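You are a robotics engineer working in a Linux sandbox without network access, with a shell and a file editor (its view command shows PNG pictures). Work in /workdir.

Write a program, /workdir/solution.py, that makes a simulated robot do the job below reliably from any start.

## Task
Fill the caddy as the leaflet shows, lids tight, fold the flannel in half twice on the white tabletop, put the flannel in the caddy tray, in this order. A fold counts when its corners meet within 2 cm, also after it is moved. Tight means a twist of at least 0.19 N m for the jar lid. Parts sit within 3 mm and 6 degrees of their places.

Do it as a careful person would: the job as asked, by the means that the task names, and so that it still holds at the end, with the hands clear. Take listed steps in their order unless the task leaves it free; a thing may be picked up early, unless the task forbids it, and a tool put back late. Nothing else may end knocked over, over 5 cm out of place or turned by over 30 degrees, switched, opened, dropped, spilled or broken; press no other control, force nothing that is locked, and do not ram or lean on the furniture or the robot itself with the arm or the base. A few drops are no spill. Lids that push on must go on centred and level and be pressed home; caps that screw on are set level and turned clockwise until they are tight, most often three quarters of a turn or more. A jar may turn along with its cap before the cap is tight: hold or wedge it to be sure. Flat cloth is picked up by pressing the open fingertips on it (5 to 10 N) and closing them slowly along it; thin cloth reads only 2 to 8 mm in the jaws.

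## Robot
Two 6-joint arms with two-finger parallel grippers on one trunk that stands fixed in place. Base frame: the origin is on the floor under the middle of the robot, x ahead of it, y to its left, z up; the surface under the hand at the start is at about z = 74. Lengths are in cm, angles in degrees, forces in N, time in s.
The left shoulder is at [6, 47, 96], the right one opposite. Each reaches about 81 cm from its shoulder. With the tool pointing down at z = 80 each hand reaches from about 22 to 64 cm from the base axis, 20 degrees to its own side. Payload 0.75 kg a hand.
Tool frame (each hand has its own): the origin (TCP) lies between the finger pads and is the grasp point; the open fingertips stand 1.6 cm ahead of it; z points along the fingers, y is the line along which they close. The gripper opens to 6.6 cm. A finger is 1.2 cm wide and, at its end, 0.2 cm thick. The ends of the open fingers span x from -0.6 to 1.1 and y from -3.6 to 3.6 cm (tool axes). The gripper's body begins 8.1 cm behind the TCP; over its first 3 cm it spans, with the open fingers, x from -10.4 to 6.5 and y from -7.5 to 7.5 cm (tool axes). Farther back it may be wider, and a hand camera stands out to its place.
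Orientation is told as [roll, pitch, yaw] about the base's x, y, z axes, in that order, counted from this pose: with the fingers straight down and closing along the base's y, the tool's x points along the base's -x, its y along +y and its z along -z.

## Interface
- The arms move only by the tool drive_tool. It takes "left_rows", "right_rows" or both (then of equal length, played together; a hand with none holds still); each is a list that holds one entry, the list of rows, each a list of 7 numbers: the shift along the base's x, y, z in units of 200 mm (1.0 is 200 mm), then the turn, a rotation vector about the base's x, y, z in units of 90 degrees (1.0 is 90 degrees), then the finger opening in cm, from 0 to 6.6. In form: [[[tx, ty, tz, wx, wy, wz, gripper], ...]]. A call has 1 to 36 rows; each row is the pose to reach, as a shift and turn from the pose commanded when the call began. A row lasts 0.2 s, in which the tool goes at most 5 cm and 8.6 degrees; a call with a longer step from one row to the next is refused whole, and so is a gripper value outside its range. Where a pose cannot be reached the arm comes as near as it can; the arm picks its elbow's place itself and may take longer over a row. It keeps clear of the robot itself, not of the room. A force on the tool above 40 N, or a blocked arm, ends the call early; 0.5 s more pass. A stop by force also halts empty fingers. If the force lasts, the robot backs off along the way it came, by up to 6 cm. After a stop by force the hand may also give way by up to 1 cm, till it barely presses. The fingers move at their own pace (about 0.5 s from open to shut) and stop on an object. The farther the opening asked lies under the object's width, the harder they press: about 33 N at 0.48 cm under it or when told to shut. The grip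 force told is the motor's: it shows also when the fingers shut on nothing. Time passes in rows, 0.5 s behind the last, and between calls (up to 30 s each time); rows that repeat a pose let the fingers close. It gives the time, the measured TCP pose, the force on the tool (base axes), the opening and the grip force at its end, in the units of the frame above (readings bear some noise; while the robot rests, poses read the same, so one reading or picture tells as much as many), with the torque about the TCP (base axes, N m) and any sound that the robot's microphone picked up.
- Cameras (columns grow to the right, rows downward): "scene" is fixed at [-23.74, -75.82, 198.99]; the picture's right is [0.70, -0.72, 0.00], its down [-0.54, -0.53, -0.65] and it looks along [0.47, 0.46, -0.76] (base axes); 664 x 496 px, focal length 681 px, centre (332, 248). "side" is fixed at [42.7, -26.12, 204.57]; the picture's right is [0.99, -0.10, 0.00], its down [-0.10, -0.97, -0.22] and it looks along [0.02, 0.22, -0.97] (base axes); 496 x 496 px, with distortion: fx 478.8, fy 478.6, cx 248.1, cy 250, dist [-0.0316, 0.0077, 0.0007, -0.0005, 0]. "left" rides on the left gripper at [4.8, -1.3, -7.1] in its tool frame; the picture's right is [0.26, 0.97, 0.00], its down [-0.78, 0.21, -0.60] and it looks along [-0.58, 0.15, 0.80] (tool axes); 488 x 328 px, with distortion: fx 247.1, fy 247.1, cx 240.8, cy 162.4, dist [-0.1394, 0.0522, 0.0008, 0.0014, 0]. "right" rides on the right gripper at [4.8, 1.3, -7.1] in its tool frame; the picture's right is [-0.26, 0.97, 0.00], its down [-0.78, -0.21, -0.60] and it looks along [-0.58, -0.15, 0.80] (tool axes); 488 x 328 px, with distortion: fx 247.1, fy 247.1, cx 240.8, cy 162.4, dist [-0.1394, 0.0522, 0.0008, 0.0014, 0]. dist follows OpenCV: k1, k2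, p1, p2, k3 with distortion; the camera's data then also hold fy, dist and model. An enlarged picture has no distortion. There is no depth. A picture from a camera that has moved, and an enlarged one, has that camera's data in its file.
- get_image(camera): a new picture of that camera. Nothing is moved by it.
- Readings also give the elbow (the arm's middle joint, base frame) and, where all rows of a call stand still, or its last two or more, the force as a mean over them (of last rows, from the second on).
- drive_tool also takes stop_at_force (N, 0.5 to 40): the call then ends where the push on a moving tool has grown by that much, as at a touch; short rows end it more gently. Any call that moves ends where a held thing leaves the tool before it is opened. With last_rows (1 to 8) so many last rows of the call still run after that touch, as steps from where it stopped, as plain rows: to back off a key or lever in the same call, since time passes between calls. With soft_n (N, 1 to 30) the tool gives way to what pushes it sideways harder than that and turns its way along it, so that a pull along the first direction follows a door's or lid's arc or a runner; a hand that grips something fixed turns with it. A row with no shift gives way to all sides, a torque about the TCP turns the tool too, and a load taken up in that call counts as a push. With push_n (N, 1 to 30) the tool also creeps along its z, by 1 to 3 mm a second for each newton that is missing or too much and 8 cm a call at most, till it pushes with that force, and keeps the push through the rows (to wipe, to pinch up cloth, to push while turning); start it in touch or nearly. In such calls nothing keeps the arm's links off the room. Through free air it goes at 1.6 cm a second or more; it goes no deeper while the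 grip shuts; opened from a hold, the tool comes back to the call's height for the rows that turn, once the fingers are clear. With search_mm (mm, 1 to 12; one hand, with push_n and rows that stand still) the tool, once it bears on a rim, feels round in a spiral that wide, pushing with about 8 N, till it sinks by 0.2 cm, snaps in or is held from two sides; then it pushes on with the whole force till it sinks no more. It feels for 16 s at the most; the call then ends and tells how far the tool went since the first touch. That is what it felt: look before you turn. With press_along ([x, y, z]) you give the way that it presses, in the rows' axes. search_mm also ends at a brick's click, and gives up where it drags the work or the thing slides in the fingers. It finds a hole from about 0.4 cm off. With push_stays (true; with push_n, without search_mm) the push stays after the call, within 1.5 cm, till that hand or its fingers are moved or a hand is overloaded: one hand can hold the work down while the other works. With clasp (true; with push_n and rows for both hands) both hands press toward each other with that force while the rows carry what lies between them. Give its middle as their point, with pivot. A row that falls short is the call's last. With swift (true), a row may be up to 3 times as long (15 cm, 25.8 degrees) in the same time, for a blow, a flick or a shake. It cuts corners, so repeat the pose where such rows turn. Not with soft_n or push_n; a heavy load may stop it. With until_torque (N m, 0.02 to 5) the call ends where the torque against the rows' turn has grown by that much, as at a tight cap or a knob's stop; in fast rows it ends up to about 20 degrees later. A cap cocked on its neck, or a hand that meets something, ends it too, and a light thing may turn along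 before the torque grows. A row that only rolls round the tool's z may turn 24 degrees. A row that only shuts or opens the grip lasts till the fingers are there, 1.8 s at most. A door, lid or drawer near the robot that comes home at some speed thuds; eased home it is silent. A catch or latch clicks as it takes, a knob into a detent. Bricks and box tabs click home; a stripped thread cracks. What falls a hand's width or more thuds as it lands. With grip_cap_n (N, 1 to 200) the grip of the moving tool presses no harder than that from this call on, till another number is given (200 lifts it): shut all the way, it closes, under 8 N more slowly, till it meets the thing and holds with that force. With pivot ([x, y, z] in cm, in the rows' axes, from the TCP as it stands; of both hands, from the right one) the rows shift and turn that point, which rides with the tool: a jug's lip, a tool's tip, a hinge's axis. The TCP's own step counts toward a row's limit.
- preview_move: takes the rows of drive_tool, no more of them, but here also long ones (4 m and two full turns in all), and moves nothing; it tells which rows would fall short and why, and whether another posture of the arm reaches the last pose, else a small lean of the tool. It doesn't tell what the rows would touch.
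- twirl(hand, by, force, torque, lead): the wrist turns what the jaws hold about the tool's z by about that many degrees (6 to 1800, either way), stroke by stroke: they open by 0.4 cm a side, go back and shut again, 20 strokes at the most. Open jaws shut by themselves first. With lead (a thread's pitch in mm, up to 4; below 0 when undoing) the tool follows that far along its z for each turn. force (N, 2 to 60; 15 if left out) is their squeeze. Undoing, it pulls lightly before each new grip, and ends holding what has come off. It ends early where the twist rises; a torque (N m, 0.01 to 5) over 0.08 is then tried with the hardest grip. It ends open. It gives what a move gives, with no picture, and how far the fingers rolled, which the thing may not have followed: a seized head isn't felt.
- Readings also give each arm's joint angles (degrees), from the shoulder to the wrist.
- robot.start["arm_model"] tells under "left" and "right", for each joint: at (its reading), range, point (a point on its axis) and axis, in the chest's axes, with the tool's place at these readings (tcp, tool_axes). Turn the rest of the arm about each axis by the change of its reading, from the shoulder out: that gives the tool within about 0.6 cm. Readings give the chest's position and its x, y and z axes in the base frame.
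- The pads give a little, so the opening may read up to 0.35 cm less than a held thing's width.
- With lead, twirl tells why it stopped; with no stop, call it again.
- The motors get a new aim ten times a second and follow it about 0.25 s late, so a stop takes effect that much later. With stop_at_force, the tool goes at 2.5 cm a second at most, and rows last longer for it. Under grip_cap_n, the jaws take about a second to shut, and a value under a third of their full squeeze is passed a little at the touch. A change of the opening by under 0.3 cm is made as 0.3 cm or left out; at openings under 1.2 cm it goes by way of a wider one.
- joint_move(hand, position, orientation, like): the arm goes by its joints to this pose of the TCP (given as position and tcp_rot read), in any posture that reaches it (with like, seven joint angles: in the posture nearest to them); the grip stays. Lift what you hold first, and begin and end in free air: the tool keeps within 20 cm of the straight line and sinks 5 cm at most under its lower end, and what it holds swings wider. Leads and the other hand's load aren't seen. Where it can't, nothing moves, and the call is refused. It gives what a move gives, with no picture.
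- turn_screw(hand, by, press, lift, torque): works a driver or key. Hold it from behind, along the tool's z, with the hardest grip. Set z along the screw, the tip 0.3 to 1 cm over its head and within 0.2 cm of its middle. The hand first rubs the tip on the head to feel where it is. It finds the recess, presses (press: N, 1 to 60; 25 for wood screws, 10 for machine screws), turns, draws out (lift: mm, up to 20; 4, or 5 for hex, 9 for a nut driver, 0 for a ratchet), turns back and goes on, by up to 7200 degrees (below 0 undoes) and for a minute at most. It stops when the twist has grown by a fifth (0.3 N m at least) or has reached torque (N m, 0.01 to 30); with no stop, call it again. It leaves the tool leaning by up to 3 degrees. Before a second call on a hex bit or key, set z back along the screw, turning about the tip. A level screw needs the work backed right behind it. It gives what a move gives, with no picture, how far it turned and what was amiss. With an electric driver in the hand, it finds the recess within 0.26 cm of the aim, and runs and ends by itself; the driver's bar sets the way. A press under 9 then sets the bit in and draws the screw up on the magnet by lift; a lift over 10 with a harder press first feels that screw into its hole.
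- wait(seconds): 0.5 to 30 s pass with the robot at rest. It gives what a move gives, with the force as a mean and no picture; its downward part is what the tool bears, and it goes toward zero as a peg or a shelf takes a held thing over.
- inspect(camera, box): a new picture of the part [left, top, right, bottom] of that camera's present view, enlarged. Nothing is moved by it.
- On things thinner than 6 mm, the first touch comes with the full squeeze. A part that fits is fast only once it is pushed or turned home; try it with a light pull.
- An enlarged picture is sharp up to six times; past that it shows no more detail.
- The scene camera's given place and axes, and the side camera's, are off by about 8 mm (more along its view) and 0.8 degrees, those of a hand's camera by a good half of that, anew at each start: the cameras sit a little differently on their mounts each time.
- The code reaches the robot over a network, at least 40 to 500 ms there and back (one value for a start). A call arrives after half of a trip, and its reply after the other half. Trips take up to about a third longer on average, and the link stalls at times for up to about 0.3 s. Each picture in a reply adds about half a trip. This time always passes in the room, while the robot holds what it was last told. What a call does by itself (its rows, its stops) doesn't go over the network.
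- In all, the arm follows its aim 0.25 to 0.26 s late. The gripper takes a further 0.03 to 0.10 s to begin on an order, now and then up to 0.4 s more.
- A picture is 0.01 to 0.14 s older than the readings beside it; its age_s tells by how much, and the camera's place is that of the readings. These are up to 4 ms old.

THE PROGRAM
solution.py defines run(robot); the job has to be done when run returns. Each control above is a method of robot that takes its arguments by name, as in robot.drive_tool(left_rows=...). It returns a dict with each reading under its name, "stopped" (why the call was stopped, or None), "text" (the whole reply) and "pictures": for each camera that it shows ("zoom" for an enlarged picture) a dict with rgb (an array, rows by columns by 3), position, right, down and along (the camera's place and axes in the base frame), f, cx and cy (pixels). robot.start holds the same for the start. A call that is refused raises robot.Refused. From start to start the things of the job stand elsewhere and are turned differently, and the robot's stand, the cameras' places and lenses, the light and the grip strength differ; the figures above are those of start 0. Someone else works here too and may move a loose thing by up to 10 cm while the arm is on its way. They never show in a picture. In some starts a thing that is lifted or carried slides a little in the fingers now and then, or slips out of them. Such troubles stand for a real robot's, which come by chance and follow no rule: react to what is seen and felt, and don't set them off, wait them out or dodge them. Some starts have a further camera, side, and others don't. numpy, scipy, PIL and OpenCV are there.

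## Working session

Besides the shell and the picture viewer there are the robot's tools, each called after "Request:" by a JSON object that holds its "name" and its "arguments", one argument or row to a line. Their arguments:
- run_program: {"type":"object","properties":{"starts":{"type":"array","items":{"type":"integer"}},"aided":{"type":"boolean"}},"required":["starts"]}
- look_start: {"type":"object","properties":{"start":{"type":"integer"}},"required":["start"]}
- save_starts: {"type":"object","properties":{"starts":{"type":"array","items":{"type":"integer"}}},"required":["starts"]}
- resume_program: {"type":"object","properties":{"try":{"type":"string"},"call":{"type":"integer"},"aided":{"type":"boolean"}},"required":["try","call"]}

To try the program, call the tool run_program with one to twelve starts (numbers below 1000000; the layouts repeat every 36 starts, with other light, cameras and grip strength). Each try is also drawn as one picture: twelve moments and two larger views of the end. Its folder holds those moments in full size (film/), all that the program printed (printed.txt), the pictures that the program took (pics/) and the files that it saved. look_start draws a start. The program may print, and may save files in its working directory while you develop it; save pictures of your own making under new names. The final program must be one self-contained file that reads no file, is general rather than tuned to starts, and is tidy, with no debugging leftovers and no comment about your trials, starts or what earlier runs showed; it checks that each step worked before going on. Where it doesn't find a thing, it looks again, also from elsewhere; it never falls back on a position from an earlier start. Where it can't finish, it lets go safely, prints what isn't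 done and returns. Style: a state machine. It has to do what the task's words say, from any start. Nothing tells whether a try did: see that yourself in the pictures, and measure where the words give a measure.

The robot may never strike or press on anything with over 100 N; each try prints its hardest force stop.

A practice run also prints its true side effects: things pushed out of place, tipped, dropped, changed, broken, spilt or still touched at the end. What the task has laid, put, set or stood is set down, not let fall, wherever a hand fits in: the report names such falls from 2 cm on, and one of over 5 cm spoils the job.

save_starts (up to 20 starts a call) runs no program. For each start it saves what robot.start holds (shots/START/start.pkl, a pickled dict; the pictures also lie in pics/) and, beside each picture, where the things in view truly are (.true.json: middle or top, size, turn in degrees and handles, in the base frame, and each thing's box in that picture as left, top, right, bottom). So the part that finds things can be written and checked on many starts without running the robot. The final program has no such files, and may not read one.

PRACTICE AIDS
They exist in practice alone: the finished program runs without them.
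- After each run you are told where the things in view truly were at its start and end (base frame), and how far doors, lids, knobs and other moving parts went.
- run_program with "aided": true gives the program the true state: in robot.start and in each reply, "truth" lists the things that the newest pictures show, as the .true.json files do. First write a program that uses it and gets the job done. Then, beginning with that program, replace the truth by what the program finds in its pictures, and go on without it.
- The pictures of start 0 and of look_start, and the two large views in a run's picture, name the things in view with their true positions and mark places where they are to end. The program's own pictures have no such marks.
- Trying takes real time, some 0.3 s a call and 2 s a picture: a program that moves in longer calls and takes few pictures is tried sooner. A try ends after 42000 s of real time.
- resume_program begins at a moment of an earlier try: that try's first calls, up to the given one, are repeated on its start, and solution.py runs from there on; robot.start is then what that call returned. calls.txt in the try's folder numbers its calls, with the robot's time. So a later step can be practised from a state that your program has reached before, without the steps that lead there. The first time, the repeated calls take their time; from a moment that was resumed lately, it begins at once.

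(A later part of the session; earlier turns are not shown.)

```bash
cd /workdir && for f in harness calib0 cl0 cl2 cl3 cl4 cl5 cl6 exp27; do echo "#### $f"; cat dev/$f.py; done; cat dev/mk.sh dev/sum.sh
```

```text
#### harness
# ---- development harness (never part of the final program) ----
import pickle as _pk, time as _tm, os as _os
class Logged:
    def __init__(self, robot):
        self._r = robot; self.start = robot.start; self.Refused = robot.Refused
        self.n = 0; self.truth = {}
        self._f = open('log.pkl', 'wb')
        self._put('start', {}, robot.start)
    def _put(self, name, kw, r):
        d = {k: v for k, v in r.items() if k != 'pictures'}
        d['pictures'] = {c: {k: v for k, v in p.items() if k != 'rgb'} for c, p in r.get('pictures', {}).items()}
        for t in r.get('truth') or []: self.truth[t['name']] = t
        _pk.dump((self.n, name, kw, d), self._f); self._f.flush()
    def __getattr__(self, name):
        fn = getattr(self._r, name)
        def call(**kw):
            self.n += 1
            try: r = fn(**kw)
            except self.Refused as e:
                self._put(name, kw, {'refused': str(e)}); raise
            self._put(name, kw, r)
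            return r
        return call
_dbg = open('debug.txt', 'w')
def dbg(*a):
    with np.printoptions(precision=2, suppress=True, linewidth=200):
        print(*[round(float(x), 2) if isinstance(x, (float, np.floating)) else x for x in a], file=_dbg, flush=True)

def run(robot):
    import traceback
    try: main(robot)
    except Exception: dbg('CRASH',traceback.format_exc()[-700:])
#### calib0
def park(rig,arm):
    p=(24,-76,102) if arm.side=='right' else (32,42,104); p=np.array(p,float)
    rig.move(arm,frame(hand_rotation(arm.bearing(p)),p),pace=4.5)
def calibrate(rig,eyes,sides=('left','right')):
    park(rig,rig.right)
    sc,pose=search_caddy(eyes.look('scene')); dbg('caddy',sc,table_values(pose)); eyes.stands.append(table_values(pose))
    for arm in rig.arms:
        if arm.side not in sides: continue
        for k,pose in enumerate(calibration_poses(arm,eyes.caddy,8)):
            rig.move(arm,pose,pace=4.5); v=eyes.look(arm.side,carry(eyes.caddy,[0,0,2]),21+(5 if k<2 else 0))
            fit=sight_caddy(v,eyes.caddy,9 if k<2 else 5)
            if fit.support>.5 and fit.count>60: eyes.note(arm,v,fit); r=eyes.adjust()
            dbg(arm.side,k,arm.place,fit.support,fit.count,r.max(),eyes.stands[-1])
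        if arm is rig.left: park(rig,arm)
    dbg(r); dbg(eyes.errors.reshape(2,12))
def cached_calibration(robot,rig,eyes):
    key='/workdir/cache/'+'_'.join(str(v) for v in robot.start['left_position']+robot.start['right_position'])
    if _os.path.exists(key):
        eyes.errors,eyes.stands,eyes.sightings=_pk.load(open(key,'rb')); eyes.sightings=[Sighting(*s) for s in eyes.sightings]
        for arm,errors in zip(rig.arms,eyes.errors.reshape(2,12)): arm.zero,arm.mount=np.radians(errors[:6]),arm.given_mount@nudge(errors[6:])
    else:
        calibrate(rig,eyes); _pk.dump((eyes.errors,eyes.stands,[tuple(s) for s in eyes.sightings]),open(key,'wb'))
def counter():
    f='/workdir/cache/count'; import fcntl
    with open(f,'a+') as h:
        fcntl.flock(h,fcntl.LOCK_EX); h.seek(0); n=len(h.read()); h.write('x')
    return n
#### cl0
def edge_at(view,p,inward):
    s=np.arange(-4,4,.05); P=at_height(p,74.1)+s[:,None]*inward
    m=sample(view.material('purple'),view.project(P))>.5
    return P[np.argmax(m)]
def tip_pose(R,p):
    low=max((R@np.array([x,0,1.6]))[2]*-1 for x in (-.6,.6))
    o=np.array(p,float)-R@np.array([0,0,1.6]); o[2]=p[2]+low
    return frame(R,o)
COMPL=np.radians([0.14,0.14,0.11,0.42,0.40,0.4])
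def pressed(arm,q,force):
    return q+COMPL*arm.kin.torques(q,-force*UP,carry(arm.pose_at(q),[0,0,1.6]))
def save(name,view,scale=1):
    cv2.imwrite(name+'.jpg',(np.clip(view.image,0,1.1)**.8/1.08*255).astype(np.uint8)[:,:,::-1])
def corners_true(robot,eyes):
    T=robot.truth; c=T['caddy']; M=eyes.caddy@inverse(table_pose(*c['centre'][:2],c['yaw']))
    return carry(M,T['flannel']['own_corners'])
def both(rig,goals,pace=3.5,grip=None):
    rig.follow({a:a.route(g if isinstance(g,list) else [g],pace) for a,g in goals.items()},None if grip is None else {a:grip for a in goals})
def press_on(rig,paths,F):
    cmd={a:[pressed(a,c,F) for c in a.commands(p)] for a,p in paths.items()}
    s=rig.play(cmd)
    if s: dbg('STOP',s)
def pinch(rig,spec,w,F=7):
    both(rig,{a:[tip_pose(R,g+5*UP),tip_pose(R,g+1.5*UP)] for a,(R,g) in spec.items()},grip=w)
    both(rig,{a:tip_pose(R,g+.3*UP) for a,(R,g) in spec.items()},pace=1)
    press_on(rig,{a:a.line(tip_pose(R,g),1.0) for a,(R,g) in spec.items()},F)
    dbg('pressed',*[a.place-tip_pose(*spec[a])[:3,3] for a in spec],*[a.force for a in spec])
    s=rig.play({a:[a.q+a.lag]*9 for a in spec},{a:np.linspace(w,0,7)[1:] for a in spec}); dbg('width',s,*[a.width for a in spec])
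def arc(a,b,h,n):
    t=np.linspace(0,1,n+1)[1:]; s=(1-np.cos(np.pi*t))/2
    return a+(b-a)*s[:,None]+h*(1-np.abs(2*s-1)**1.5)[:,None]*UP
def shot(robot,eyes,name,at,r=22):
    save(name+'_a',eyes.look('scene',at,r)); C=corners_true(robot,eyes); dbg(name,C.ravel(),robot.truth['flannel'].get('lies_open')); return C
def away(rig):
    both(rig,{a:[shifted(a.pose,8*UP),frame(hand_rotation(a.bearing(p)),p)] for a,p in ((rig.left,np.array([32,38,100.])),(rig.right,np.array([24,-76,102.])))})
def drag(robot,rig,eyes,x=23.9,y=1.0):
    L,Rr=rig.left,rig.right; eyes.look('scene'); C=corners_true(robot,eyes)
    lean=math.radians(10); RS={L:hand_rotation(-math.pi/2,lean),Rr:hand_rotation(math.pi/2,lean)}
    along=unit(at_height(C[0]-C[1],0)); inward=np.cross(along,UP); W=28.8
    a={L:at_height(C[0]+3*inward-2.5*along,74.2),Rr:at_height(C[1]+3*inward+2.5*along,74.2)}
    b={L:np.array([x+3,y+W/2-2.5,74.2]),Rr:np.array([x+3,y+2.5-W/2,74.2])}
    both(rig,{k:[tip_pose(RS[k],a[k]+12*UP),tip_pose(RS[k],a[k]+1*UP)] for k in a},grip=2.0)
    press_on(rig,{k:k.line(tip_pose(RS[k],a[k]),1.0) for k in a},5)
    press_on(rig,{k:[k.joints_for(tip_pose(RS[k],p)) for p in np.linspace(a[k],b[k],14)] for k in a},5)
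    both(rig,{k:tip_pose(RS[k],b[k]+3*UP) for k in a},1.5)
    eyes.look('scene'); return corners_true(robot,eyes)
def pinch2(rig,spec,w,F=7,out=.7,still=1.0):
    """spec: arm -> (R, edge point, outward)"""
    g={a:at_height(e+(out-w/2)*o,74.15) for a,(R,e,o) in spec.items()}; RS={a:spec[a][0] for a in spec}
    both(rig,{a:[tip_pose(RS[a],g[a]+6*UP),tip_pose(RS[a],g[a]+1.8*UP)] for a in spec},grip=w)
    both(rig,{a:tip_pose(RS[a],g[a]+.5*UP) for a in spec},pace=1)
    press_on(rig,{a:a.line(tip_pose(RS[a],g[a]),1.0) for a in spec},F)
    n=8; end={a:g[a]-still*w/2*spec[a][2] for a in spec}
    cmd={a:[pressed(a,c,F) for c in a.commands([a.joints_for(tip_pose(RS[a],p)) for p in np.linspace(g[a],end[a],n+1)[1:]])] for a in spec}
    s=rig.play({a:c+c[-1:]*2 for a,c in cmd.items()},{a:np.linspace(w,0,n+1)[1:] for a in spec})
    if s: press_on(rig,{a:a.line(tip_pose(RS[a],end[a]),1.0,least=4) for a in spec},F)
    dbg('width',(s or '')[:40],*[a.width for a in spec],*[carry(a.pose,[0,0,1.6])-end[a] for a in spec])
    return end
def peek(robot,eyes,name,at,r=15):
    save(name,eyes.look('side' if 'side' in eyes.fixed else 'scene',at,r)); eyes.look('scene'); C=corners_true(robot,eyes); dbg(name,C.ravel(),robot.truth['flannel'].get('lies_open')); return C
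def spread(C): return max(length(a-b) for a in C for b in C)
def pinch3(rig,spec,w,F=7,z=74.15,n=8):
    """spec: arm -> (R, centre point)"""
    g={a:at_height(spec[a][1],z) for a in spec}; RS={a:spec[a][0] for a in spec}
    both(rig,{a:[tip_pose(RS[a],g[a]+6*UP),tip_pose(RS[a],g[a]+2.2*UP)] for a in spec},grip=w)
    both(rig,{a:tip_pose(RS[a],g[a]+.7*UP) for a in spec},pace=1)
    press_on(rig,{a:a.line(tip_pose(RS[a],g[a]),1.0) for a in spec},F); z0=[a.place-tip_pose(RS[a],g[a])[:3,3] for a in spec]
    s=rig.play({a:[a.q+a.lag]*(n+3) for a in spec},{a:np.linspace(w,0,n+1)[1:] for a in spec})
    if s: press_on(rig,{a:a.line(tip_pose(RS[a],g[a]),1.0,least=4) for a in spec},F)
    dbg('width',(s or '')[:40],*[a.width for a in spec],*z0,*[a.place-tip_pose(RS[a],g[a])[:3,3] for a in spec])
    return g
def lay_path(end,d,hang,run,h,n=22):
    """tips' path that ends at end (+h) after running along d"""
    u=np.linspace(0,1,n)[:,None]
    return end-run*d*(1-u)+UP*(h+(hang-h)*np.sqrt(np.clip(1-u**2,0,1))*.5+(hang-h)*(1-u)*.5)
def tips(rig,RS,P): rig.follow({k:[k.joints_for(tip_pose(RS[k],p)) for p in P[k]] for k in P})
#### cl2
def rotate_strip(rig,m0,h0,m1,h1,half=9,off=0):
    L,Rr=rig.left,rig.right
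    def poses(u,up=0):
        m=at_height(m0+(m1-m0)*u,74.1+up); h=h0+(h1-h0)*u; ax=toward(h); r={}
        for k,s in ((L,1),(Rr,-1)):
            p=m+(off+s*(half+.35*u))*ax
            r[k]=tip_pose(hand_rotation(h-(math.pi/2 if s>0 else 0),math.radians(18)),p)
        return r
    both(rig,{k:[poses(0,10)[k],poses(0,1.5)[k]] for k in rig.arms},grip=1.5)
    press_on(rig,{k:k.line(poses(0)[k],.8) for k in rig.arms},4)
    press_on(rig,{k:[k.joints_for(poses(u)[k]) for u in np.linspace(0,1,20)] for k in rig.arms},4)
    both(rig,{k:[poses(1,3)[k],shifted(poses(1,8)[k],(k is L)*np.array([-3,6,0]))] for k in rig.arms},2)
def two_folds(robot,rig,eyes,sr=2.0,w=4.2,F=7,off1=0,off2=0,pics=False):
    L,Rr=rig.left,rig.right
    C=drag(robot,rig,eyes,27); lean=math.radians(14); along=unit(at_height(C[3]+C[0]-C[2]-C[1],0))
    both(rig,{k:shifted(k.pose,6*UP) for k in rig.arms})
    hang_fold(rig,{L:(C[3]+C[0])/2-3.3*along+off1*X,Rr:(C[2]+C[1])/2+3.3*along+off1*X},{L:hand_rotation(heading(-along),lean),Rr:hand_rotation(heading(along),lean)},4.2,7,np.array([32,3,0]),-X,RS2={L:hand_rotation(-math.pi/2,lean),Rr:hand_rotation(math.pi/2,lean)})
    both(rig,{k:shifted(k.pose,6*UP) for k in rig.arms})
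    C=truec(robot,eyes); dbg('GAP1',(C[3]-C[0])[:2],(C[2]-C[1])[:2]); along=unit(at_height(C[3]+C[0]-C[2]-C[1],0))
    rotate_strip(rig,C.mean(0)-7*np.cross(along,UP),heading(along),np.array([40,5,74]),0); away(rig)
    C=truec(robot,eyes); dbg('GAP1r',(C[3]-C[0])[:2],(C[2]-C[1])[:2]); save('s0',eyes.look('scene',np.array([40,3,74]),18))
    fw=unit(at_height(C[3]+C[0]-C[2]-C[1],0)); lf=np.cross(UP,fw); lean=math.radians(22)
    def look(t):
        D=truec(robot,eyes); dbg('MID',t,(D-C)@fw if t=='a' else D[:,2]-74)
        if pics: save('s'+t,eyes.look('scene',np.array([40,3,80]),16))
    m=C.mean(0)+off2*fw
    hang_fold(rig,{L:m+11.5*lf,Rr:m+sr*lf},{L:hand_rotation(heading(lf),lean,heading(-lf)),Rr:hand_rotation(heading(-lf),lean,heading(lf))},w,F,np.array([43,3,0]),X,74.25,.9,look=look)
    away(rig); C=truec(robot,eyes); save('s1',eyes.look('scene',np.array([37,4,74]),12)); dbg('FOLD2',report(C,Y,X),'SPREAD',spread(C))
def carry3(robot,rig,eyes,kind,pos=0,w=4.4,tilt=6,F=7,gap=.7):
    A=rig.right; C=truec(robot,eyes); O=carry(eyes.M,robot.truth['flannel']['corners']); m=at_height(O.mean(0),74); u=unit(at_height(O[length(O-C.mean(0)).argmin()]-m,0))
    o1,o2=rot_z(math.pi/4)@u,rot_z(-math.pi/4)@u
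    d,s={'spine':(-o2,o1),'o1':(o1,o2),'o2':(o2,o1),'s1':(-o1,o2)}[kind]
    e=m+pos*s; e=e+d*(max(O@d)-e@d)
    log=edge_grab(rig,eyes,A,e,d,w,w-gap,F,tilt,name='c'); a=tip(A); p0=A.pose; R=p0[:3,:3]; off=at_height(a-m,0); v=unit(off); H=length(off)+10
    P=lay_path(a,v,length(off),H,0)[::-1]; P[:,2]=np.maximum(P[:,2],a[2]); rig.follow({A:[A.joints_for(tip_at(R,p)) for p in P]})
    D=truec(robot,eyes); hang=D-tip(A); save('c2',eyes.look('scene',tip(A)-7*UP,13))
    T=robot.truth['caddy']; cad=eyes.M@table_pose(*T['centre'][:2],T['yaw']); tray=carry(cad,[0,4.6,.95])
    rot=rot_z(min((wrap(heading(t)-heading(d)) for t in (cad[:3,0],-cad[:3,0],cad[:3,1])),key=abs)); off=rot@off; end=tray+off+1.0*UP; v=unit(off)
    R=rot@R; P=lay_path(end,v,length(off)+7.5,H-1,0)
    rig.move(A,shifted(A.pose,3*UP),frame(R,at_height(P[0],A.place[2]+3)),pace=2.5); rig.move(A,tip_at(R,P[0]),pace=1.5); rig.follow({A:[A.joints_for(tip_at(R,p)) for p in P]}); save('c3',eyes.look('scene',tray,14))
    rig.set_grip(A,3.5,4); rig.move(A,shifted(A.pose,5*UP+v),pace=1.5); rig.move(A,shifted(A.pose,10*UP),frame(hand_rotation(1.2),(30,10,100)))
    G=truec(robot,eyes); save('c4',eyes.look('scene',tray,14)); T=robot.truth['caddy']; cad=eyes.M@table_pose(*T['centre'][:2],T['yaw'])
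    dbg('CARRY',kind,pos,*log,'hangspread',spread(D),'corners',(carry(inverse(cad),G)-[0,4.6,.95]).round(1).tolist(),'SPREAD',spread(G))
def fold_a(robot,rig,eyes,xend=42,yend=6.5,off=-.15):
    L,Rr=rig.left,rig.right
    C=drag(robot,rig,eyes,27); lean=math.radians(14); along=unit(at_height(C[3]+C[0]-C[2]-C[1],0))
    both(rig,{k:shifted(k.pose,6*UP) for k in rig.arms})
    hang_fold(rig,{L:(C[3]+C[0])/2-3.3*along+off*X,Rr:(C[2]+C[1])/2+3.3*along+off*X},{L:hand_rotation(heading(-along),lean),Rr:hand_rotation(heading(along),lean)},4.2,7,np.array([xend,yend,0]),X,RS2={L:hand_rotation(-math.pi/2,lean),Rr:hand_rotation(math.pi/2,lean)})
    away(rig); C=truec(robot,eyes); dbg('GAP1',(C[3]-C[0])[:2],(C[2]-C[1])[:2]); return C
def page(robot,rig,eyes,C,side=7.4,w=4.8,tilt=4,rel='air',k=0.0,h=2.2,F=7,fwd=20):
    L=rig.left; out=unit(at_height(C[0]+C[3]-C[1]-C[2],0)); fw=np.cross(out,UP)
    c=C[[0,3]]; e=c.mean(0)+side*fw; e=e+out*(max(c@out)-e@out)
    log=edge_grab(rig,eyes,L,e,out,w,w-.7,F,tilt); a=tip(L); hem=w-.7
    def target(D): return at_height(D[[1,2]].mean(0)+side*fw+(hem+k)*out,74+h)
    b=target(C); span=length((b-a)[:2]); P=arc(a,b+2.0*UP+1.5*out,.42*span,20)
    R=hand_rotation(heading(fw),math.radians(fwd),heading(-out))
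    tips(rig,{L:R},{L:P[:10]}); E=truec(robot,eyes); top=E[[0,3]]-tip(L); save('p0',eyes.look('scene',tip(L)-5*UP,13))
    tips(rig,{L:R},{L:P[10:]}); E=truec(robot,eyes); b=target(E)
    rig.move(L,tip_pose(R,b),pace=1.2); E=truec(robot,eyes); save('p1',eyes.look('scene',b+2*out,12))
    rig.set_grip(L,4.0 if rel=='wipe' else 5.5,4)
    if rel=='wipe': rig.move(L,tip_pose(R,b-(hem+3)*out+.1*UP),pace=1.2)
    rig.move(L,shifted(L.pose,5*UP-1*out),pace=1.5); away(rig)
    G=truec(robot,eyes); save('s1',eyes.look('scene',b+3*out,12))
    dbg('FOLD2',*log,'top',top.round(1).tolist(),'held',report(E,out,fw),'end',report(G,out,fw),'SPREAD',spread(G))
    return G
def study(robot,rig,eyes,arm,idx,kind,w,tilt,F,name,s=2.0,gap=.7):
    C=truec(robot,eyes); oth=[k for k in range(4) if k not in idx]; ax=unit(at_height(C[idx].mean(0)-C[oth].mean(0),0)); fw=np.cross(ax,UP); fw=fw*np.sign(fw[0])
    out={'short':ax,'diag':unit(ax-fw),'long':-fw}[kind]; e=C[idx].mean(0)+{'short':s*fw,'diag':0*fw,'long':-s*ax}[kind]; e=at_height(e+out*(max(C[idx]@out)-e@out),74.05)
    yaw=wrap(heading(out)-math.pi/2); yaw=yaw if abs(wrap(yaw-arm.bearing(e)))<math.pi/2 else wrap(yaw+math.pi)
    R=hand_rotation(yaw,math.radians(tilt),heading(-out)); d=w-gap
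    def P(x,h=0): return finger_pose(R,e+(x-d)*out+h*UP,out,x)
    rig.move(arm,P(w,7),P(w,2.4),grip=w); rig.move(arm,P(w,1),pace=1); press_on(rig,{arm:arm.line(P(w),1.0)},F); log=[]
    def note(k):
        if arm.side=='left' and k: save(name+str(k),eyes.look('scene',e-2*out+UP,5))
        D=truec(robot,eyes)[idx]-e; log.append('%.1f:'%arm.width+'/'.join('%.1f,%.1f'%(p@out+d,p[2]) for p in D))
< truncated lines 215-382 >
...74.08+rise*np.clip((w-gap-.15-x)/1.0,0,1)
        return jaw_pose(R0,inner,o,x,float(np.clip(math.atan((inner[2]-zo)/(x+.2)),-rad(15)*min(1,x/1.5),rad(8))))
    rig.move(arm,shifted(P(w),8*UP),shifted(P(w),2.5*UP),grip=w); rig.settle(arm,shifted(P(w),1.5*UP),1.6,.1,2); press_on(rig,{arm:arm.line(P(w),.5,least=4)},F)
    ws=np.linspace(w,0,int(w/.35)+1)[1:]; cs=[pressed(arm,c,F) for c in arm.commands([arm.joints_for(P(x)) for x in ws])]
    if rig.play({arm:cs+cs[-1:]*2},{arm:ws}): rig.play({arm:cs[-1:]*5},{arm:0})
    return ['L%.2f'%arm.width]
def bite(rig,eyes,g,lf,leanr=33,wr=5.5,name=None):
    L,Rr=rig.left,rig.right; RR=hand_rotation(heading(-lf),rad(leanr),heading(lf)); back=-RR[:,2]
    rig.move(Rr,tip_pose(RR,g+14*back-4*lf),tip_pose(RR,g+6*back),grip=wr)
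    rig.move(Rr,tip_pose(RR,g+.4*UP),pace=1.2); rig.settle(Rr,tip_pose(RR,g),1.6,.1,2)
    if name: save(name,eyes.look('right'))
    if rig.set_grip(Rr,0,10): rig.set_grip(Rr,0,4)
    rig.set_grip(Rr,0,2); log=['R%.2f'%Rr.width]
    rig.set_grip(L,3.5,3); rig.move(L,shifted(L.pose,5*UP+3*lf),pace=2); rig.move(L,frame(hand_rotation(0),(32,38,100)))
    R=hand_rotation(heading(-lf)); rig.play({Rr:Rr.commands(Rr.line(tip_pose(R,g+13*UP-3*lf),1.5))})
    return log
def lay(rig,A,end,v,Lh,lam=33,h=.9,drag=3,slope=38,out=6,ss=(-1,)):
    R=min((hand_rotation(heading(s*v)-math.pi/2,rad(lam),heading(-v)) for s in ss),key=lambda R:abs(A.joints_for(tip_at(R,end))[5]))
    run=(Lh+1-h)/math.tan(rad(slope)); P=[end+h*UP-drag*v-(1-u)*(run*v-(Lh+1-h)*UP) for u in np.linspace(0,1,14)]+[end+h*UP-drag*v*u for u in (.75,.5,.25,0)]
    z=max(tip(A)[2],P[0][2]+2.5); rig.move(A,tip_at(R,at_height(P[0],z)),pace=2.5); rig.move(A,tip_at(R,P[0]),pace=1.5); rig.play({A:A.commands([A.joints_for(tip_at(R,p)) for p in P])})
    up=R@np.array([0,1,0]); up*=np.sign(up[2]); ws=[1,2,3,3,3,3,3,3,3,3]; fs=[0,0,0,.5,1.3,2.3,3.4,4.4,5.3,6]
    rig.play({A:A.commands([A.joints_for(tip_at(R,P[-1]+up*w/2+v*f*out/6)) for w,f in zip(ws,fs)])},{A:ws})
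    rig.move(A,shifted(A.pose,7*UP),pace=2)
def tent(robot,rig,eyes,C,H=7,sr=6.8,xend=39,w=4.2,d=3.2,rise=0,inner=None,**kw):
    L,Rr=rig.left,rig.right; fw=unit(at_height(C[3]+C[0]-C[2]-C[1],0)); lf=np.cross(UP,fw); m=C.mean(0)
    if inner:
        RL=hand_rotation(heading(lf),rad(18),heading(-lf)); rig.move(L,tip_pose(RL,m+inner*lf+10*UP)); pinch3(rig,{L:(RL,m+inner*lf)},4.0,4,74.25); log=['L%.2f'%L.width]
    else: log=edge_pinch(rig,L,hand_rotation(heading(fw)),m+14.6*lf,lf,w,d,.25,rise=rise)
    rig.play({L:L.commands(L.line(tip_at(turn(np.cross(-lf,UP)*rad(0 if inner else 28))@L.pose[:3,:3],tip(L)+H*UP-(.8 if inner else -.5)*lf),1.2))}); save('t0',eyes.look('scene',m+6*lf+3*UP,15))
    log+=bite(rig,eyes,at_height(m+sr*lf,74.45),lf)
    D=truec(robot,eyes); log.append((D-tip(Rr))[:,2].round(1).tolist()); save('t3',eyes.look('scene',tip(Rr)-2*UP,11))
    v=toward(rad(220)); lay(rig,Rr,np.array([xend,-2,74.2]),v,9,**kw); away(rig)
    lf=np.cross(v,UP); c=np.array([xend,-2,74])-8.5*v-7*lf; expect([c]*4,[c,c+14.8*v,c+14.8*(lf+v),c+14.8*lf]); G=truec(robot,eyes); save('t4',eyes.look('scene',G.mean(0)+7*(lf+v),12))
    dbg('TENT',*log,(G-G[1]).round(1).tolist(),'SPREAD',spread(G)); return G
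def to_tray(robot,rig,eyes,w=4.2,d=3.2,rise=0,H=6.5,side=2.2,back=1.5):
    L,A=rig.left,rig.right; C=truec(robot,eyes); O=carry(eyes.M,robot.truth['flannel']['corners']); m=at_height(O.mean(0),74); u=unit(at_height(O[length(O-C.mean(0)).argmin()]-m,0))
    o=-rot_z(math.pi/4)@u; lf=np.cross(o,UP); e=m+o*(max(O@o)-m@o)
    log=edge_pinch(rig,L,hand_rotation(heading(-lf),rad(18)),e+(7.4-side)*lf,o,w,d,.5,rise=rise)
    rig.play({L:L.commands(L.line(shifted(L.pose,H*UP-back*o),1.2))}); save('c0',eyes.look('scene',m+3*UP,12))
    log+=bite(rig,eyes,at_height(tip(L)+(e-tip(L))@lf*lf-.6*lf,74.9),lf,wr=6.6,name='c1')
    D=truec(robot,eyes); Lh=tip(A)[2]-D[:,2].mean(); save('c2',eyes.look('scene',tip(A)-3*UP,11))
    T=robot.truth['caddy']; cad=eyes.M@table_pose(*T['centre'][:2],T['yaw']); tray=carry(cad,[0,4.6,.95])
    v=min((cad[:3,0],-cad[:3,0],cad[:3,1]),key=lambda t:abs(wrap(heading(t)-heading(o))))
    Lh=float(np.clip(Lh,7,13)); lay(rig,A,tray+v*(Lh-7.4)+.2*UP,v,Lh+1,out=4,ss=(1,-1)); rig.move(A,shifted(A.pose,4*UP),frame(hand_rotation(.5),(32,-2,96)))
    G=truec(robot,eyes); save('c4',eyes.look('scene',tray,13)); T=robot.truth['caddy']; cad=eyes.M@table_pose(*T['centre'][:2],T['yaw'])
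    dbg('CARRY',*log,'hang',Lh,spread(D),'corners',(carry(inverse(cad),G)-[0,4.6,.95]).round(1).tolist(),'SPREAD',spread(G))
#### cl5
def rel(C,v):
    D=C-C[1]; return ' '.join('%.1f/%.1f'%(-D[k]@v,D[k]@np.cross(v,UP)) for k in (2,0,3))+' s%.2f'%spread(C)
def fold_strip(robot,rig,eyes,xend=30,yend=1,w=4.0,off=0):
    L,Rr=rig.left,rig.right
    C=drag(robot,rig,eyes,27); lean=rad(14); both(rig,{k:shifted(k.pose,6*UP) for k in rig.arms}); along=unit(at_height(C[3]+C[0]-C[2]-C[1],0))
    e={L:(C[3]+C[0])/2-3.3*along+off*X,Rr:(C[2]+C[1])/2+3.3*along+off*X}; RS={L:hand_rotation(heading(-along),lean),Rr:hand_rotation(heading(along),lean)}
    both(rig,{k:[tip_pose(RS[k],e[k]+10*UP)] for k in e}); a=pinch3(rig,{k:(RS[k],e[k]) for k in e},w,7)
    RS={L:hand_rotation(-math.pi/2,lean),Rr:hand_rotation(math.pi/2,lean)}; half=11.65
    both(rig,{k:tip_pose(RS[k],a[k]+16*UP) for k in e},1.5)
    P={k:taut(np.array([xend,yend+s*half,74.15]),-X,18,14,.7) for k,s in ((L,1),(Rr,-1))}
    both(rig,{k:tip_pose(RS[k],P[k][0]+2*UP) for k in e},1.5); tips(rig,RS,P)
    rig.play({k:[k.q+k.lag]*4 for k in a},{k:[1,2,3,4] for k in a})
    both(rig,{k:shifted(k.pose,7*UP-X) for k in a},1.5)
    expect([[xend+13.5,yend+s*14.8,74] for s in (1,-1,-1,1)]); C=truec(robot,eyes); dbg('GAP1',np.array([C[3]-C[0],C[2]-C[1]]).round(1).tolist()); return C
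def ruck(robot,rig,eyes,C,p=1.0,span=6.0,F=4,w=6.6):
    L,Rr=rig.left,rig.right; u=unit(at_height(C[3]+C[0]-C[2]-C[1],0)); m=C.mean(0)-7.3*np.cross(u,UP); S={L:1,Rr:-1}
    RS={k:hand_rotation(heading(s*u),rad(24),heading(-s*u)) for k,s in S.items()}
    def P(k,x,z=0): return tip_pose(RS[k],at_height(m+S[k]*x*u,74.22+z))
    both(rig,{k:[P(k,span+9,9),P(k,span,1.5)] for k in S},grip=w)
    press_on(rig,{k:k.line(P(k,span),.6,least=4) for k in S},F)
    press_on(rig,{k:[k.joints_for(P(k,x)) for x in np.linspace(span,span-p-.15,8)] for k in S},F); D=truec(robot,eyes)
    both(rig,{k:[P(k,span-p,1.5),P(k,span+5,8)] for k in S},2); rig.move(L,frame(hand_rotation(0),(32,38,100))); E=truec(robot,eyes)
    dbg('RUCK',((D-C)@u).round(1),((E-C)@u).round(1)); save('t0',eyes.look('scene',m,15)); return E
def lay2(robot,eyes,rig,A,end,v,Lh,lam=8,h=.8,drag=2,slope=41,fw=1.5,log=None,side=0):
    R=min((hand_rotation(heading(s*v)-math.pi/2,rad(lam),heading(-v)) for s in (1,-1)),key=lambda R:abs(A.joints_for(tip_at(R,end))[5]-A.q[5]))
    R=R@rot_y(-rad(side))
    run=(Lh+1-h)/math.tan(rad(slope)); P=[end+h*UP-drag*v-(1-u)*(run*v-(Lh+1-h)*UP) for u in np.linspace(0,1,14)]+[end+h*UP-drag*v*u for u in (.75,.5,.25,0)]
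    z=max(tip(A)[2],P[0][2]+2.5); rig.move(A,tip_at(R,at_height(P[0],z)),pace=2.5); rig.move(A,tip_at(R,P[0]),pace=1.5); rig.play({A:A.commands([A.joints_for(tip_at(R,p)) for p in P])})
    log.append('laid '+rel(truec(robot,eyes),v))
    ws=[1,2,3,4,5,6,6]; rig.play({A:A.commands([A.joints_for(tip_at(R,P[-1]+v*w*.4+w*.08*UP)) for w in ws])},{A:ws}); log.append('open '+rel(truec(robot,eyes),v))
    rig.move(A,shifted(A.pose,7*UP+fw*v),pace=2)
def fold_two(robot,rig,eyes,C,p=1.0,w=4.5,F=3,**kw):
    A=rig.right; u=unit(at_height(C[3]+C[0]-C[2]-C[1],0)); out=np.cross(u,UP); m=C.mean(0)-7.3*out; E=ruck(robot,rig,eyes,C,p,max(6,4.4+p)); m=m+((E.mean(0)-m)@u)*u
    R=hand_rotation(heading(out),rad(4)); rig.move(A,tip_pose(R,m+9*UP)); pinch3(rig,{A:(R,m)},w,F,74.25,12); D=truec(robot,eyes); log=['R%.2f'%A.width,((D-E)@u).round(1)]
    rig.play({A:A.commands(A.line(tip_pose(R,at_height(m,89)-2*Y),1.5))}); D=truec(robot,eyes); log.append((D-tip(A))[:,2].round(1)); Lh=float(np.clip(tip(A)[2]-D[:,2].mean(),7,13.5)); save('t3',eyes.look('scene',tip(A)-4*UP,11))
    v=toward(rad(160)); end=np.array([31,-1,74.2]); lay2(robot,eyes,rig,A,end,v,Lh,log=log,**kw); away(rig)
    lf=np.cross(v,UP); c=end-Lh*v-7*lf; expect([c]*4,[c,c+14.8*v,c+14.8*(lf+v),c+14.8*lf]); G=truec(robot,eyes); save('t4',eyes.look('scene',end-4*v,12))
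    dbg('FOLD2',*log,'END',rel(G,v)); return v,end
def carry_spine(robot,rig,eyes,v,end,lam=35,w=3.2,under=.3,**kw):
    A=rig.right; C=truec(robot,eyes); O=carry(eyes.M,robot.truth['flannel']['corners']); e=end+v*(np.sort(O@v)[-2:].mean()-end@v)
    R=min((hand_rotation(heading(s*v)-math.pi/2,rad(lam),heading(-v)) for s in (1,-1)),key=lambda R:abs(A.joints_for(tip_at(R,end))[5])); up=R[:,1]*np.sign(-R[:,1]@v)
    def P(x,d,z=0): return tip_at(R,at_height(e+d*v,74.05+z)+up*(x/2+.1))
    rig.move(A,P(w,1.2,8),P(w,1.2,1.2),grip=w); press_on(rig,{A:A.line(P(w,1.2),.5,least=4)},3); z0=low_tip(A,v)-74.05+.12; rig.move(A,P(w,1.2,z0+.5),pace=.6); rig.settle(A,P(w,1.0,z0),1.6,.04,3)
    rig.play({A:A.commands([A.joints_for(P(w,d,z0)) for d in np.linspace(1.0,-under,5)])})
    ws=np.linspace(w,0,10)[1:]; cs=A.commands([A.joints_for(P(x,-under,z0)) for x in ws])
    if rig.play({A:cs+cs[-1:]*2},{A:ws}): rig.play({A:cs[-1:]*5},{A:0})
    log=['R%.2f'%A.width,'grip '+rel(truec(robot,eyes),v)]; save('c1',eyes.look('right')); a=tip(A); R1=hand_rotation(heading(-R[:,0]))
    rig.play({A:A.commands(A.route([tip_at(R,a+1.5*UP),tip_at(R1,a+16*UP-4*v)],1.5))}); D=truec(robot,eyes); log.append((D-tip(A))[:,2].round(1)); Lh=float(np.clip(tip(A)[2]-D[:,2].mean(),7,14)); save('c2',eyes.look('scene',tip(A)-5*UP,11))
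    T=robot.truth['caddy']; cad=eyes.M@table_pose(*T['centre'][:2],T['yaw']); tray=carry(cad,[0,4.6,.95])
    v=min((cad[:3,0],-cad[:3,0],cad[:3,1]),key=lambda t:abs(wrap(heading(t)-heading(v))))
    lay2(robot,eyes,rig,A,tray+v*(Lh-8.4)+.2*UP,v,Lh,log=log,drag=1.5,fw=0); rig.move(A,shifted(A.pose,4*UP),frame(hand_rotation(.5),(32,-2,96)))
    G=truec(robot,eyes); save('c4',eyes.look('scene',tray,13)); dbg('CARRY',*log,'END',rel(G,v))
#### cl6
def hold_crease(robot,eyes,rig,R,g,lf,log):
    L=rig.left; rig.move(L,tip_pose(R,g+10*UP))
    for k in range(3):
        pinch3(rig,{L:(R,g)},4.0+.6*(k>0),5,74.2); log.append('L%.2f'%L.width)
        if L.width>.33: break
        rig.play({L:L.commands(L.route([tip_pose(R,at_height(g,78.7)),tip_pose(R,at_height(g,76))],1.2))}); rig.set_grip(L,4.6,4)
def fold_tent(robot,rig,eyes,C,sl=12.0,sr=6.8,H=7,lam=10,hl=0,v=195,**kw):
    L,A=rig.left,rig.right; fw=unit(at_height(C[3]+C[0]-C[2]-C[1],0)); lf=np.cross(UP,fw); m=C.mean(0); log=[]
    RL=hand_rotation(heading(lf),rad(18),heading(-lf)); a=at_height(m+sl*lf,74.25); hold_crease(robot,eyes,rig,RL,a,lf,log)
    rig.play({L:L.commands(L.line(tip_pose(RL,a+H*UP-.8*lf),1.2))}); D=truec(robot,eyes); log.append(((D-C)@fw).round(1)); save('t0',eyes.look('scene',m+6*lf+3*UP,15))
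    log+=bite(rig,eyes,at_height(m+sr*lf,74.45),lf)
    D=truec(robot,eyes); log.append((D-tip(A))[[2,1,0,3],2].round(1)); Lh=float(np.clip(tip(A)[2]-D[:,2].mean(),6,10)); save('t3',eyes.look('scene',tip(A)-1*UP,11))
    v=toward(rad(v)); end=np.array([38.5,-2,74.2]); lay2(robot,eyes,rig,A,end,v,Lh,lam=lam,drag=3,slope=38,fw=2.5,log=[]); away(rig)
    lf=np.cross(v,UP); c=end-8*v-7*lf; expect([c]*4,[c,c+14.8*v,c+14.8*(lf+v),c+14.8*lf]); G=truec(robot,eyes); save('t4',eyes.look('scene',end,12))
    dbg('FOLD2',*log,'END',rel(G,v)); return v,end
def bulge_pinch(rig,A,R,e,v,w=3.2,under=.8):
    up=R[:,1]*np.sign(-R[:,1]@v)
    def P(x,d,z=0): return tip_pose(R,at_height(e+d*v,74.05+z)+up*(x/2+.1))
    rig.move(A,P(w,1.3,9),P(w,1.3,1.2),grip=w); press_on(rig,{A:A.line(P(w,1.3,-.2),.5,least=4)},3); z0=low_tip(A,v)-74.05+.12; rig.move(A,P(w,1.3,z0+.5),pace=.6); rig.settle(A,P(w,1.0,z0),1.6,.04,3)
    rig.play({A:A.commands([A.joints_for(P(w,d,z0)) for d in np.linspace(1.0,.2,3)])})
    cs=A.commands([A.joints_for(P(w*(1-u),.2-(under+.2)*u,z0+.25*u)) for u in np.linspace(0,1,10)[1:]])
    if rig.play({A:cs+cs[-1:]*2},{A:np.linspace(w,0,10)[1:]}): rig.play({A:cs[-1:]*5},{A:0})
    return ['L%.2f'%A.width]
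def carry_deep(robot,rig,eyes,v,end,side=2.5,H=7.5,back=3.5,lam=10,hl=20,**kw):
    L,A=rig.left,rig.right; C=truec(robot,eyes); O=carry(eyes.M,robot.truth['flannel']['corners']); lf=np.cross(v,UP); m=at_height(O.mean(0),74); m=m+lf*((O@lf).max()-7.4-m@lf); e=m+v*(np.sort(O@v)[-2:].mean()-m@v)
    R0=hand_rotation(heading(-lf),rad(16)); R=turn(np.cross(-v,UP)*rad(9))@R0
    log=bulge_pinch(rig,L,R,e+(7.4-side)*lf,v,**kw); log.append('grip '+rel(truec(robot,eyes),v)); a=tip(L)
    rig.play({L:L.commands([L.joints_for(tip_at(R0,a+H*math.sin(u*math.pi/2)*UP-back*(1-math.cos(u*math.pi/2))*v)) for u in np.linspace(0,1,10)[1:]])}); save('c0',eyes.look('scene',m+3*UP,12)); log.append('up '+rel(truec(robot,eyes),v))
    g=at_height(tip(L)+(e-tip(L))@lf*lf-.3*lf,75.0); RR=hand_rotation(heading(-lf),rad(33),heading(lf)); b=-RR[:,2]
    rig.move(A,tip_pose(RR,g+16*b-4*lf),tip_pose(RR,g+9*b+.7*v),grip=6.6); rig.move(A,tip_pose(RR,g+.7*v),pace=1.2); save('c1',eyes.look('right'))
    cs=A.commands([A.joints_for(tip_pose(RR,g+x*v)) for x in np.linspace(.7,0,12)])
    if rig.play({A:cs+cs[-1:]*2},{A:np.linspace(6.6,0,12)}): rig.set_grip(A,0,5)
    log+=['R%.2f'%A.width,'bit '+rel(truec(robot,eyes),v)]
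    rig.set_grip(L,3.5,3); rig.move(L,shifted(L.pose,5*UP+3*lf),pace=2); rig.move(L,frame(hand_rotation(0),(32,38,100)))
    R=hand_rotation(heading(-lf),rad(hl),heading(lf)); rig.play({A:A.commands(A.line(tip_pose(R,g+13*UP-3*lf-3*v),1.5))})
    D=truec(robot,eyes); log.append((D-tip(A))[[2,1,0,3],2].round(1)); Lh=float(np.clip(tip(A)[2]-D[:,2].mean(),6,11)); save('c2',eyes.look('scene',tip(A)-1*UP,11))
    T=robot.truth['caddy']; cad=eyes.M@table_pose(*T['centre'][:2],T['yaw']); tray=carry(cad,[0,4.6,.95])
    v=min((cad[:3,0],-cad[:3,0],cad[:3,1],-cad[:3,1]),key=lambda t:abs(wrap(heading(t)-rad(235))))
    lay2(robot,eyes,rig,A,tray+v*(Lh-7.9)+.2*UP,v,Lh,lam=lam,log=[],drag=1.5,fw=1,side=hl); rig.move(A,shifted(A.pose,4*UP),frame(hand_rotation(.5),(32,-2,96)))
    G=truec(robot,eyes); save('c4',eyes.look('scene',tray,13)); dbg('CARRY',*log,'END',rel(G,v))
#### exp27
VS=[(dict(),dict()),(dict(H=8.5,lam=15),dict(H=8.5,side=3.2,back=4.5))]
def main(robot):
    robot=Logged(robot); n=counter(); rig=Rig(robot); eyes=Eyes(rig); cached_calibration(robot,rig,eyes); k1,k2=VS[n%len(VS)]; dbg('VAR',n)
    C=fold_near(robot,rig,eyes); v,end=fold_tent(robot,rig,eyes,C,**k1); carry_deep(robot,rig,eyes,v,end,**k2)
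#!/bin/bash
cd /workdir; rm -f cache/count; cat src/*.py dev/harness.py dev/calib0.py dev/cl0.py dev/cl1.py dev/cl2.py dev/cl3.py dev/cl4.py dev/cl5.py dev/cl6.py "$@" > solution.py; python3 -m py_compile solution.py && echo ok
#!/bin/bash
# usage: sum.sh RUN pattern
cd /workdir; for d in $(ls -d runs/$1_*); do echo -n "${d#runs/*start}: "; grep -E "$2" $d/debug.txt | tr -s ' ' | tr '\n' '|' | sed "s/'//g"; echo; done | sort -k3 -n
```

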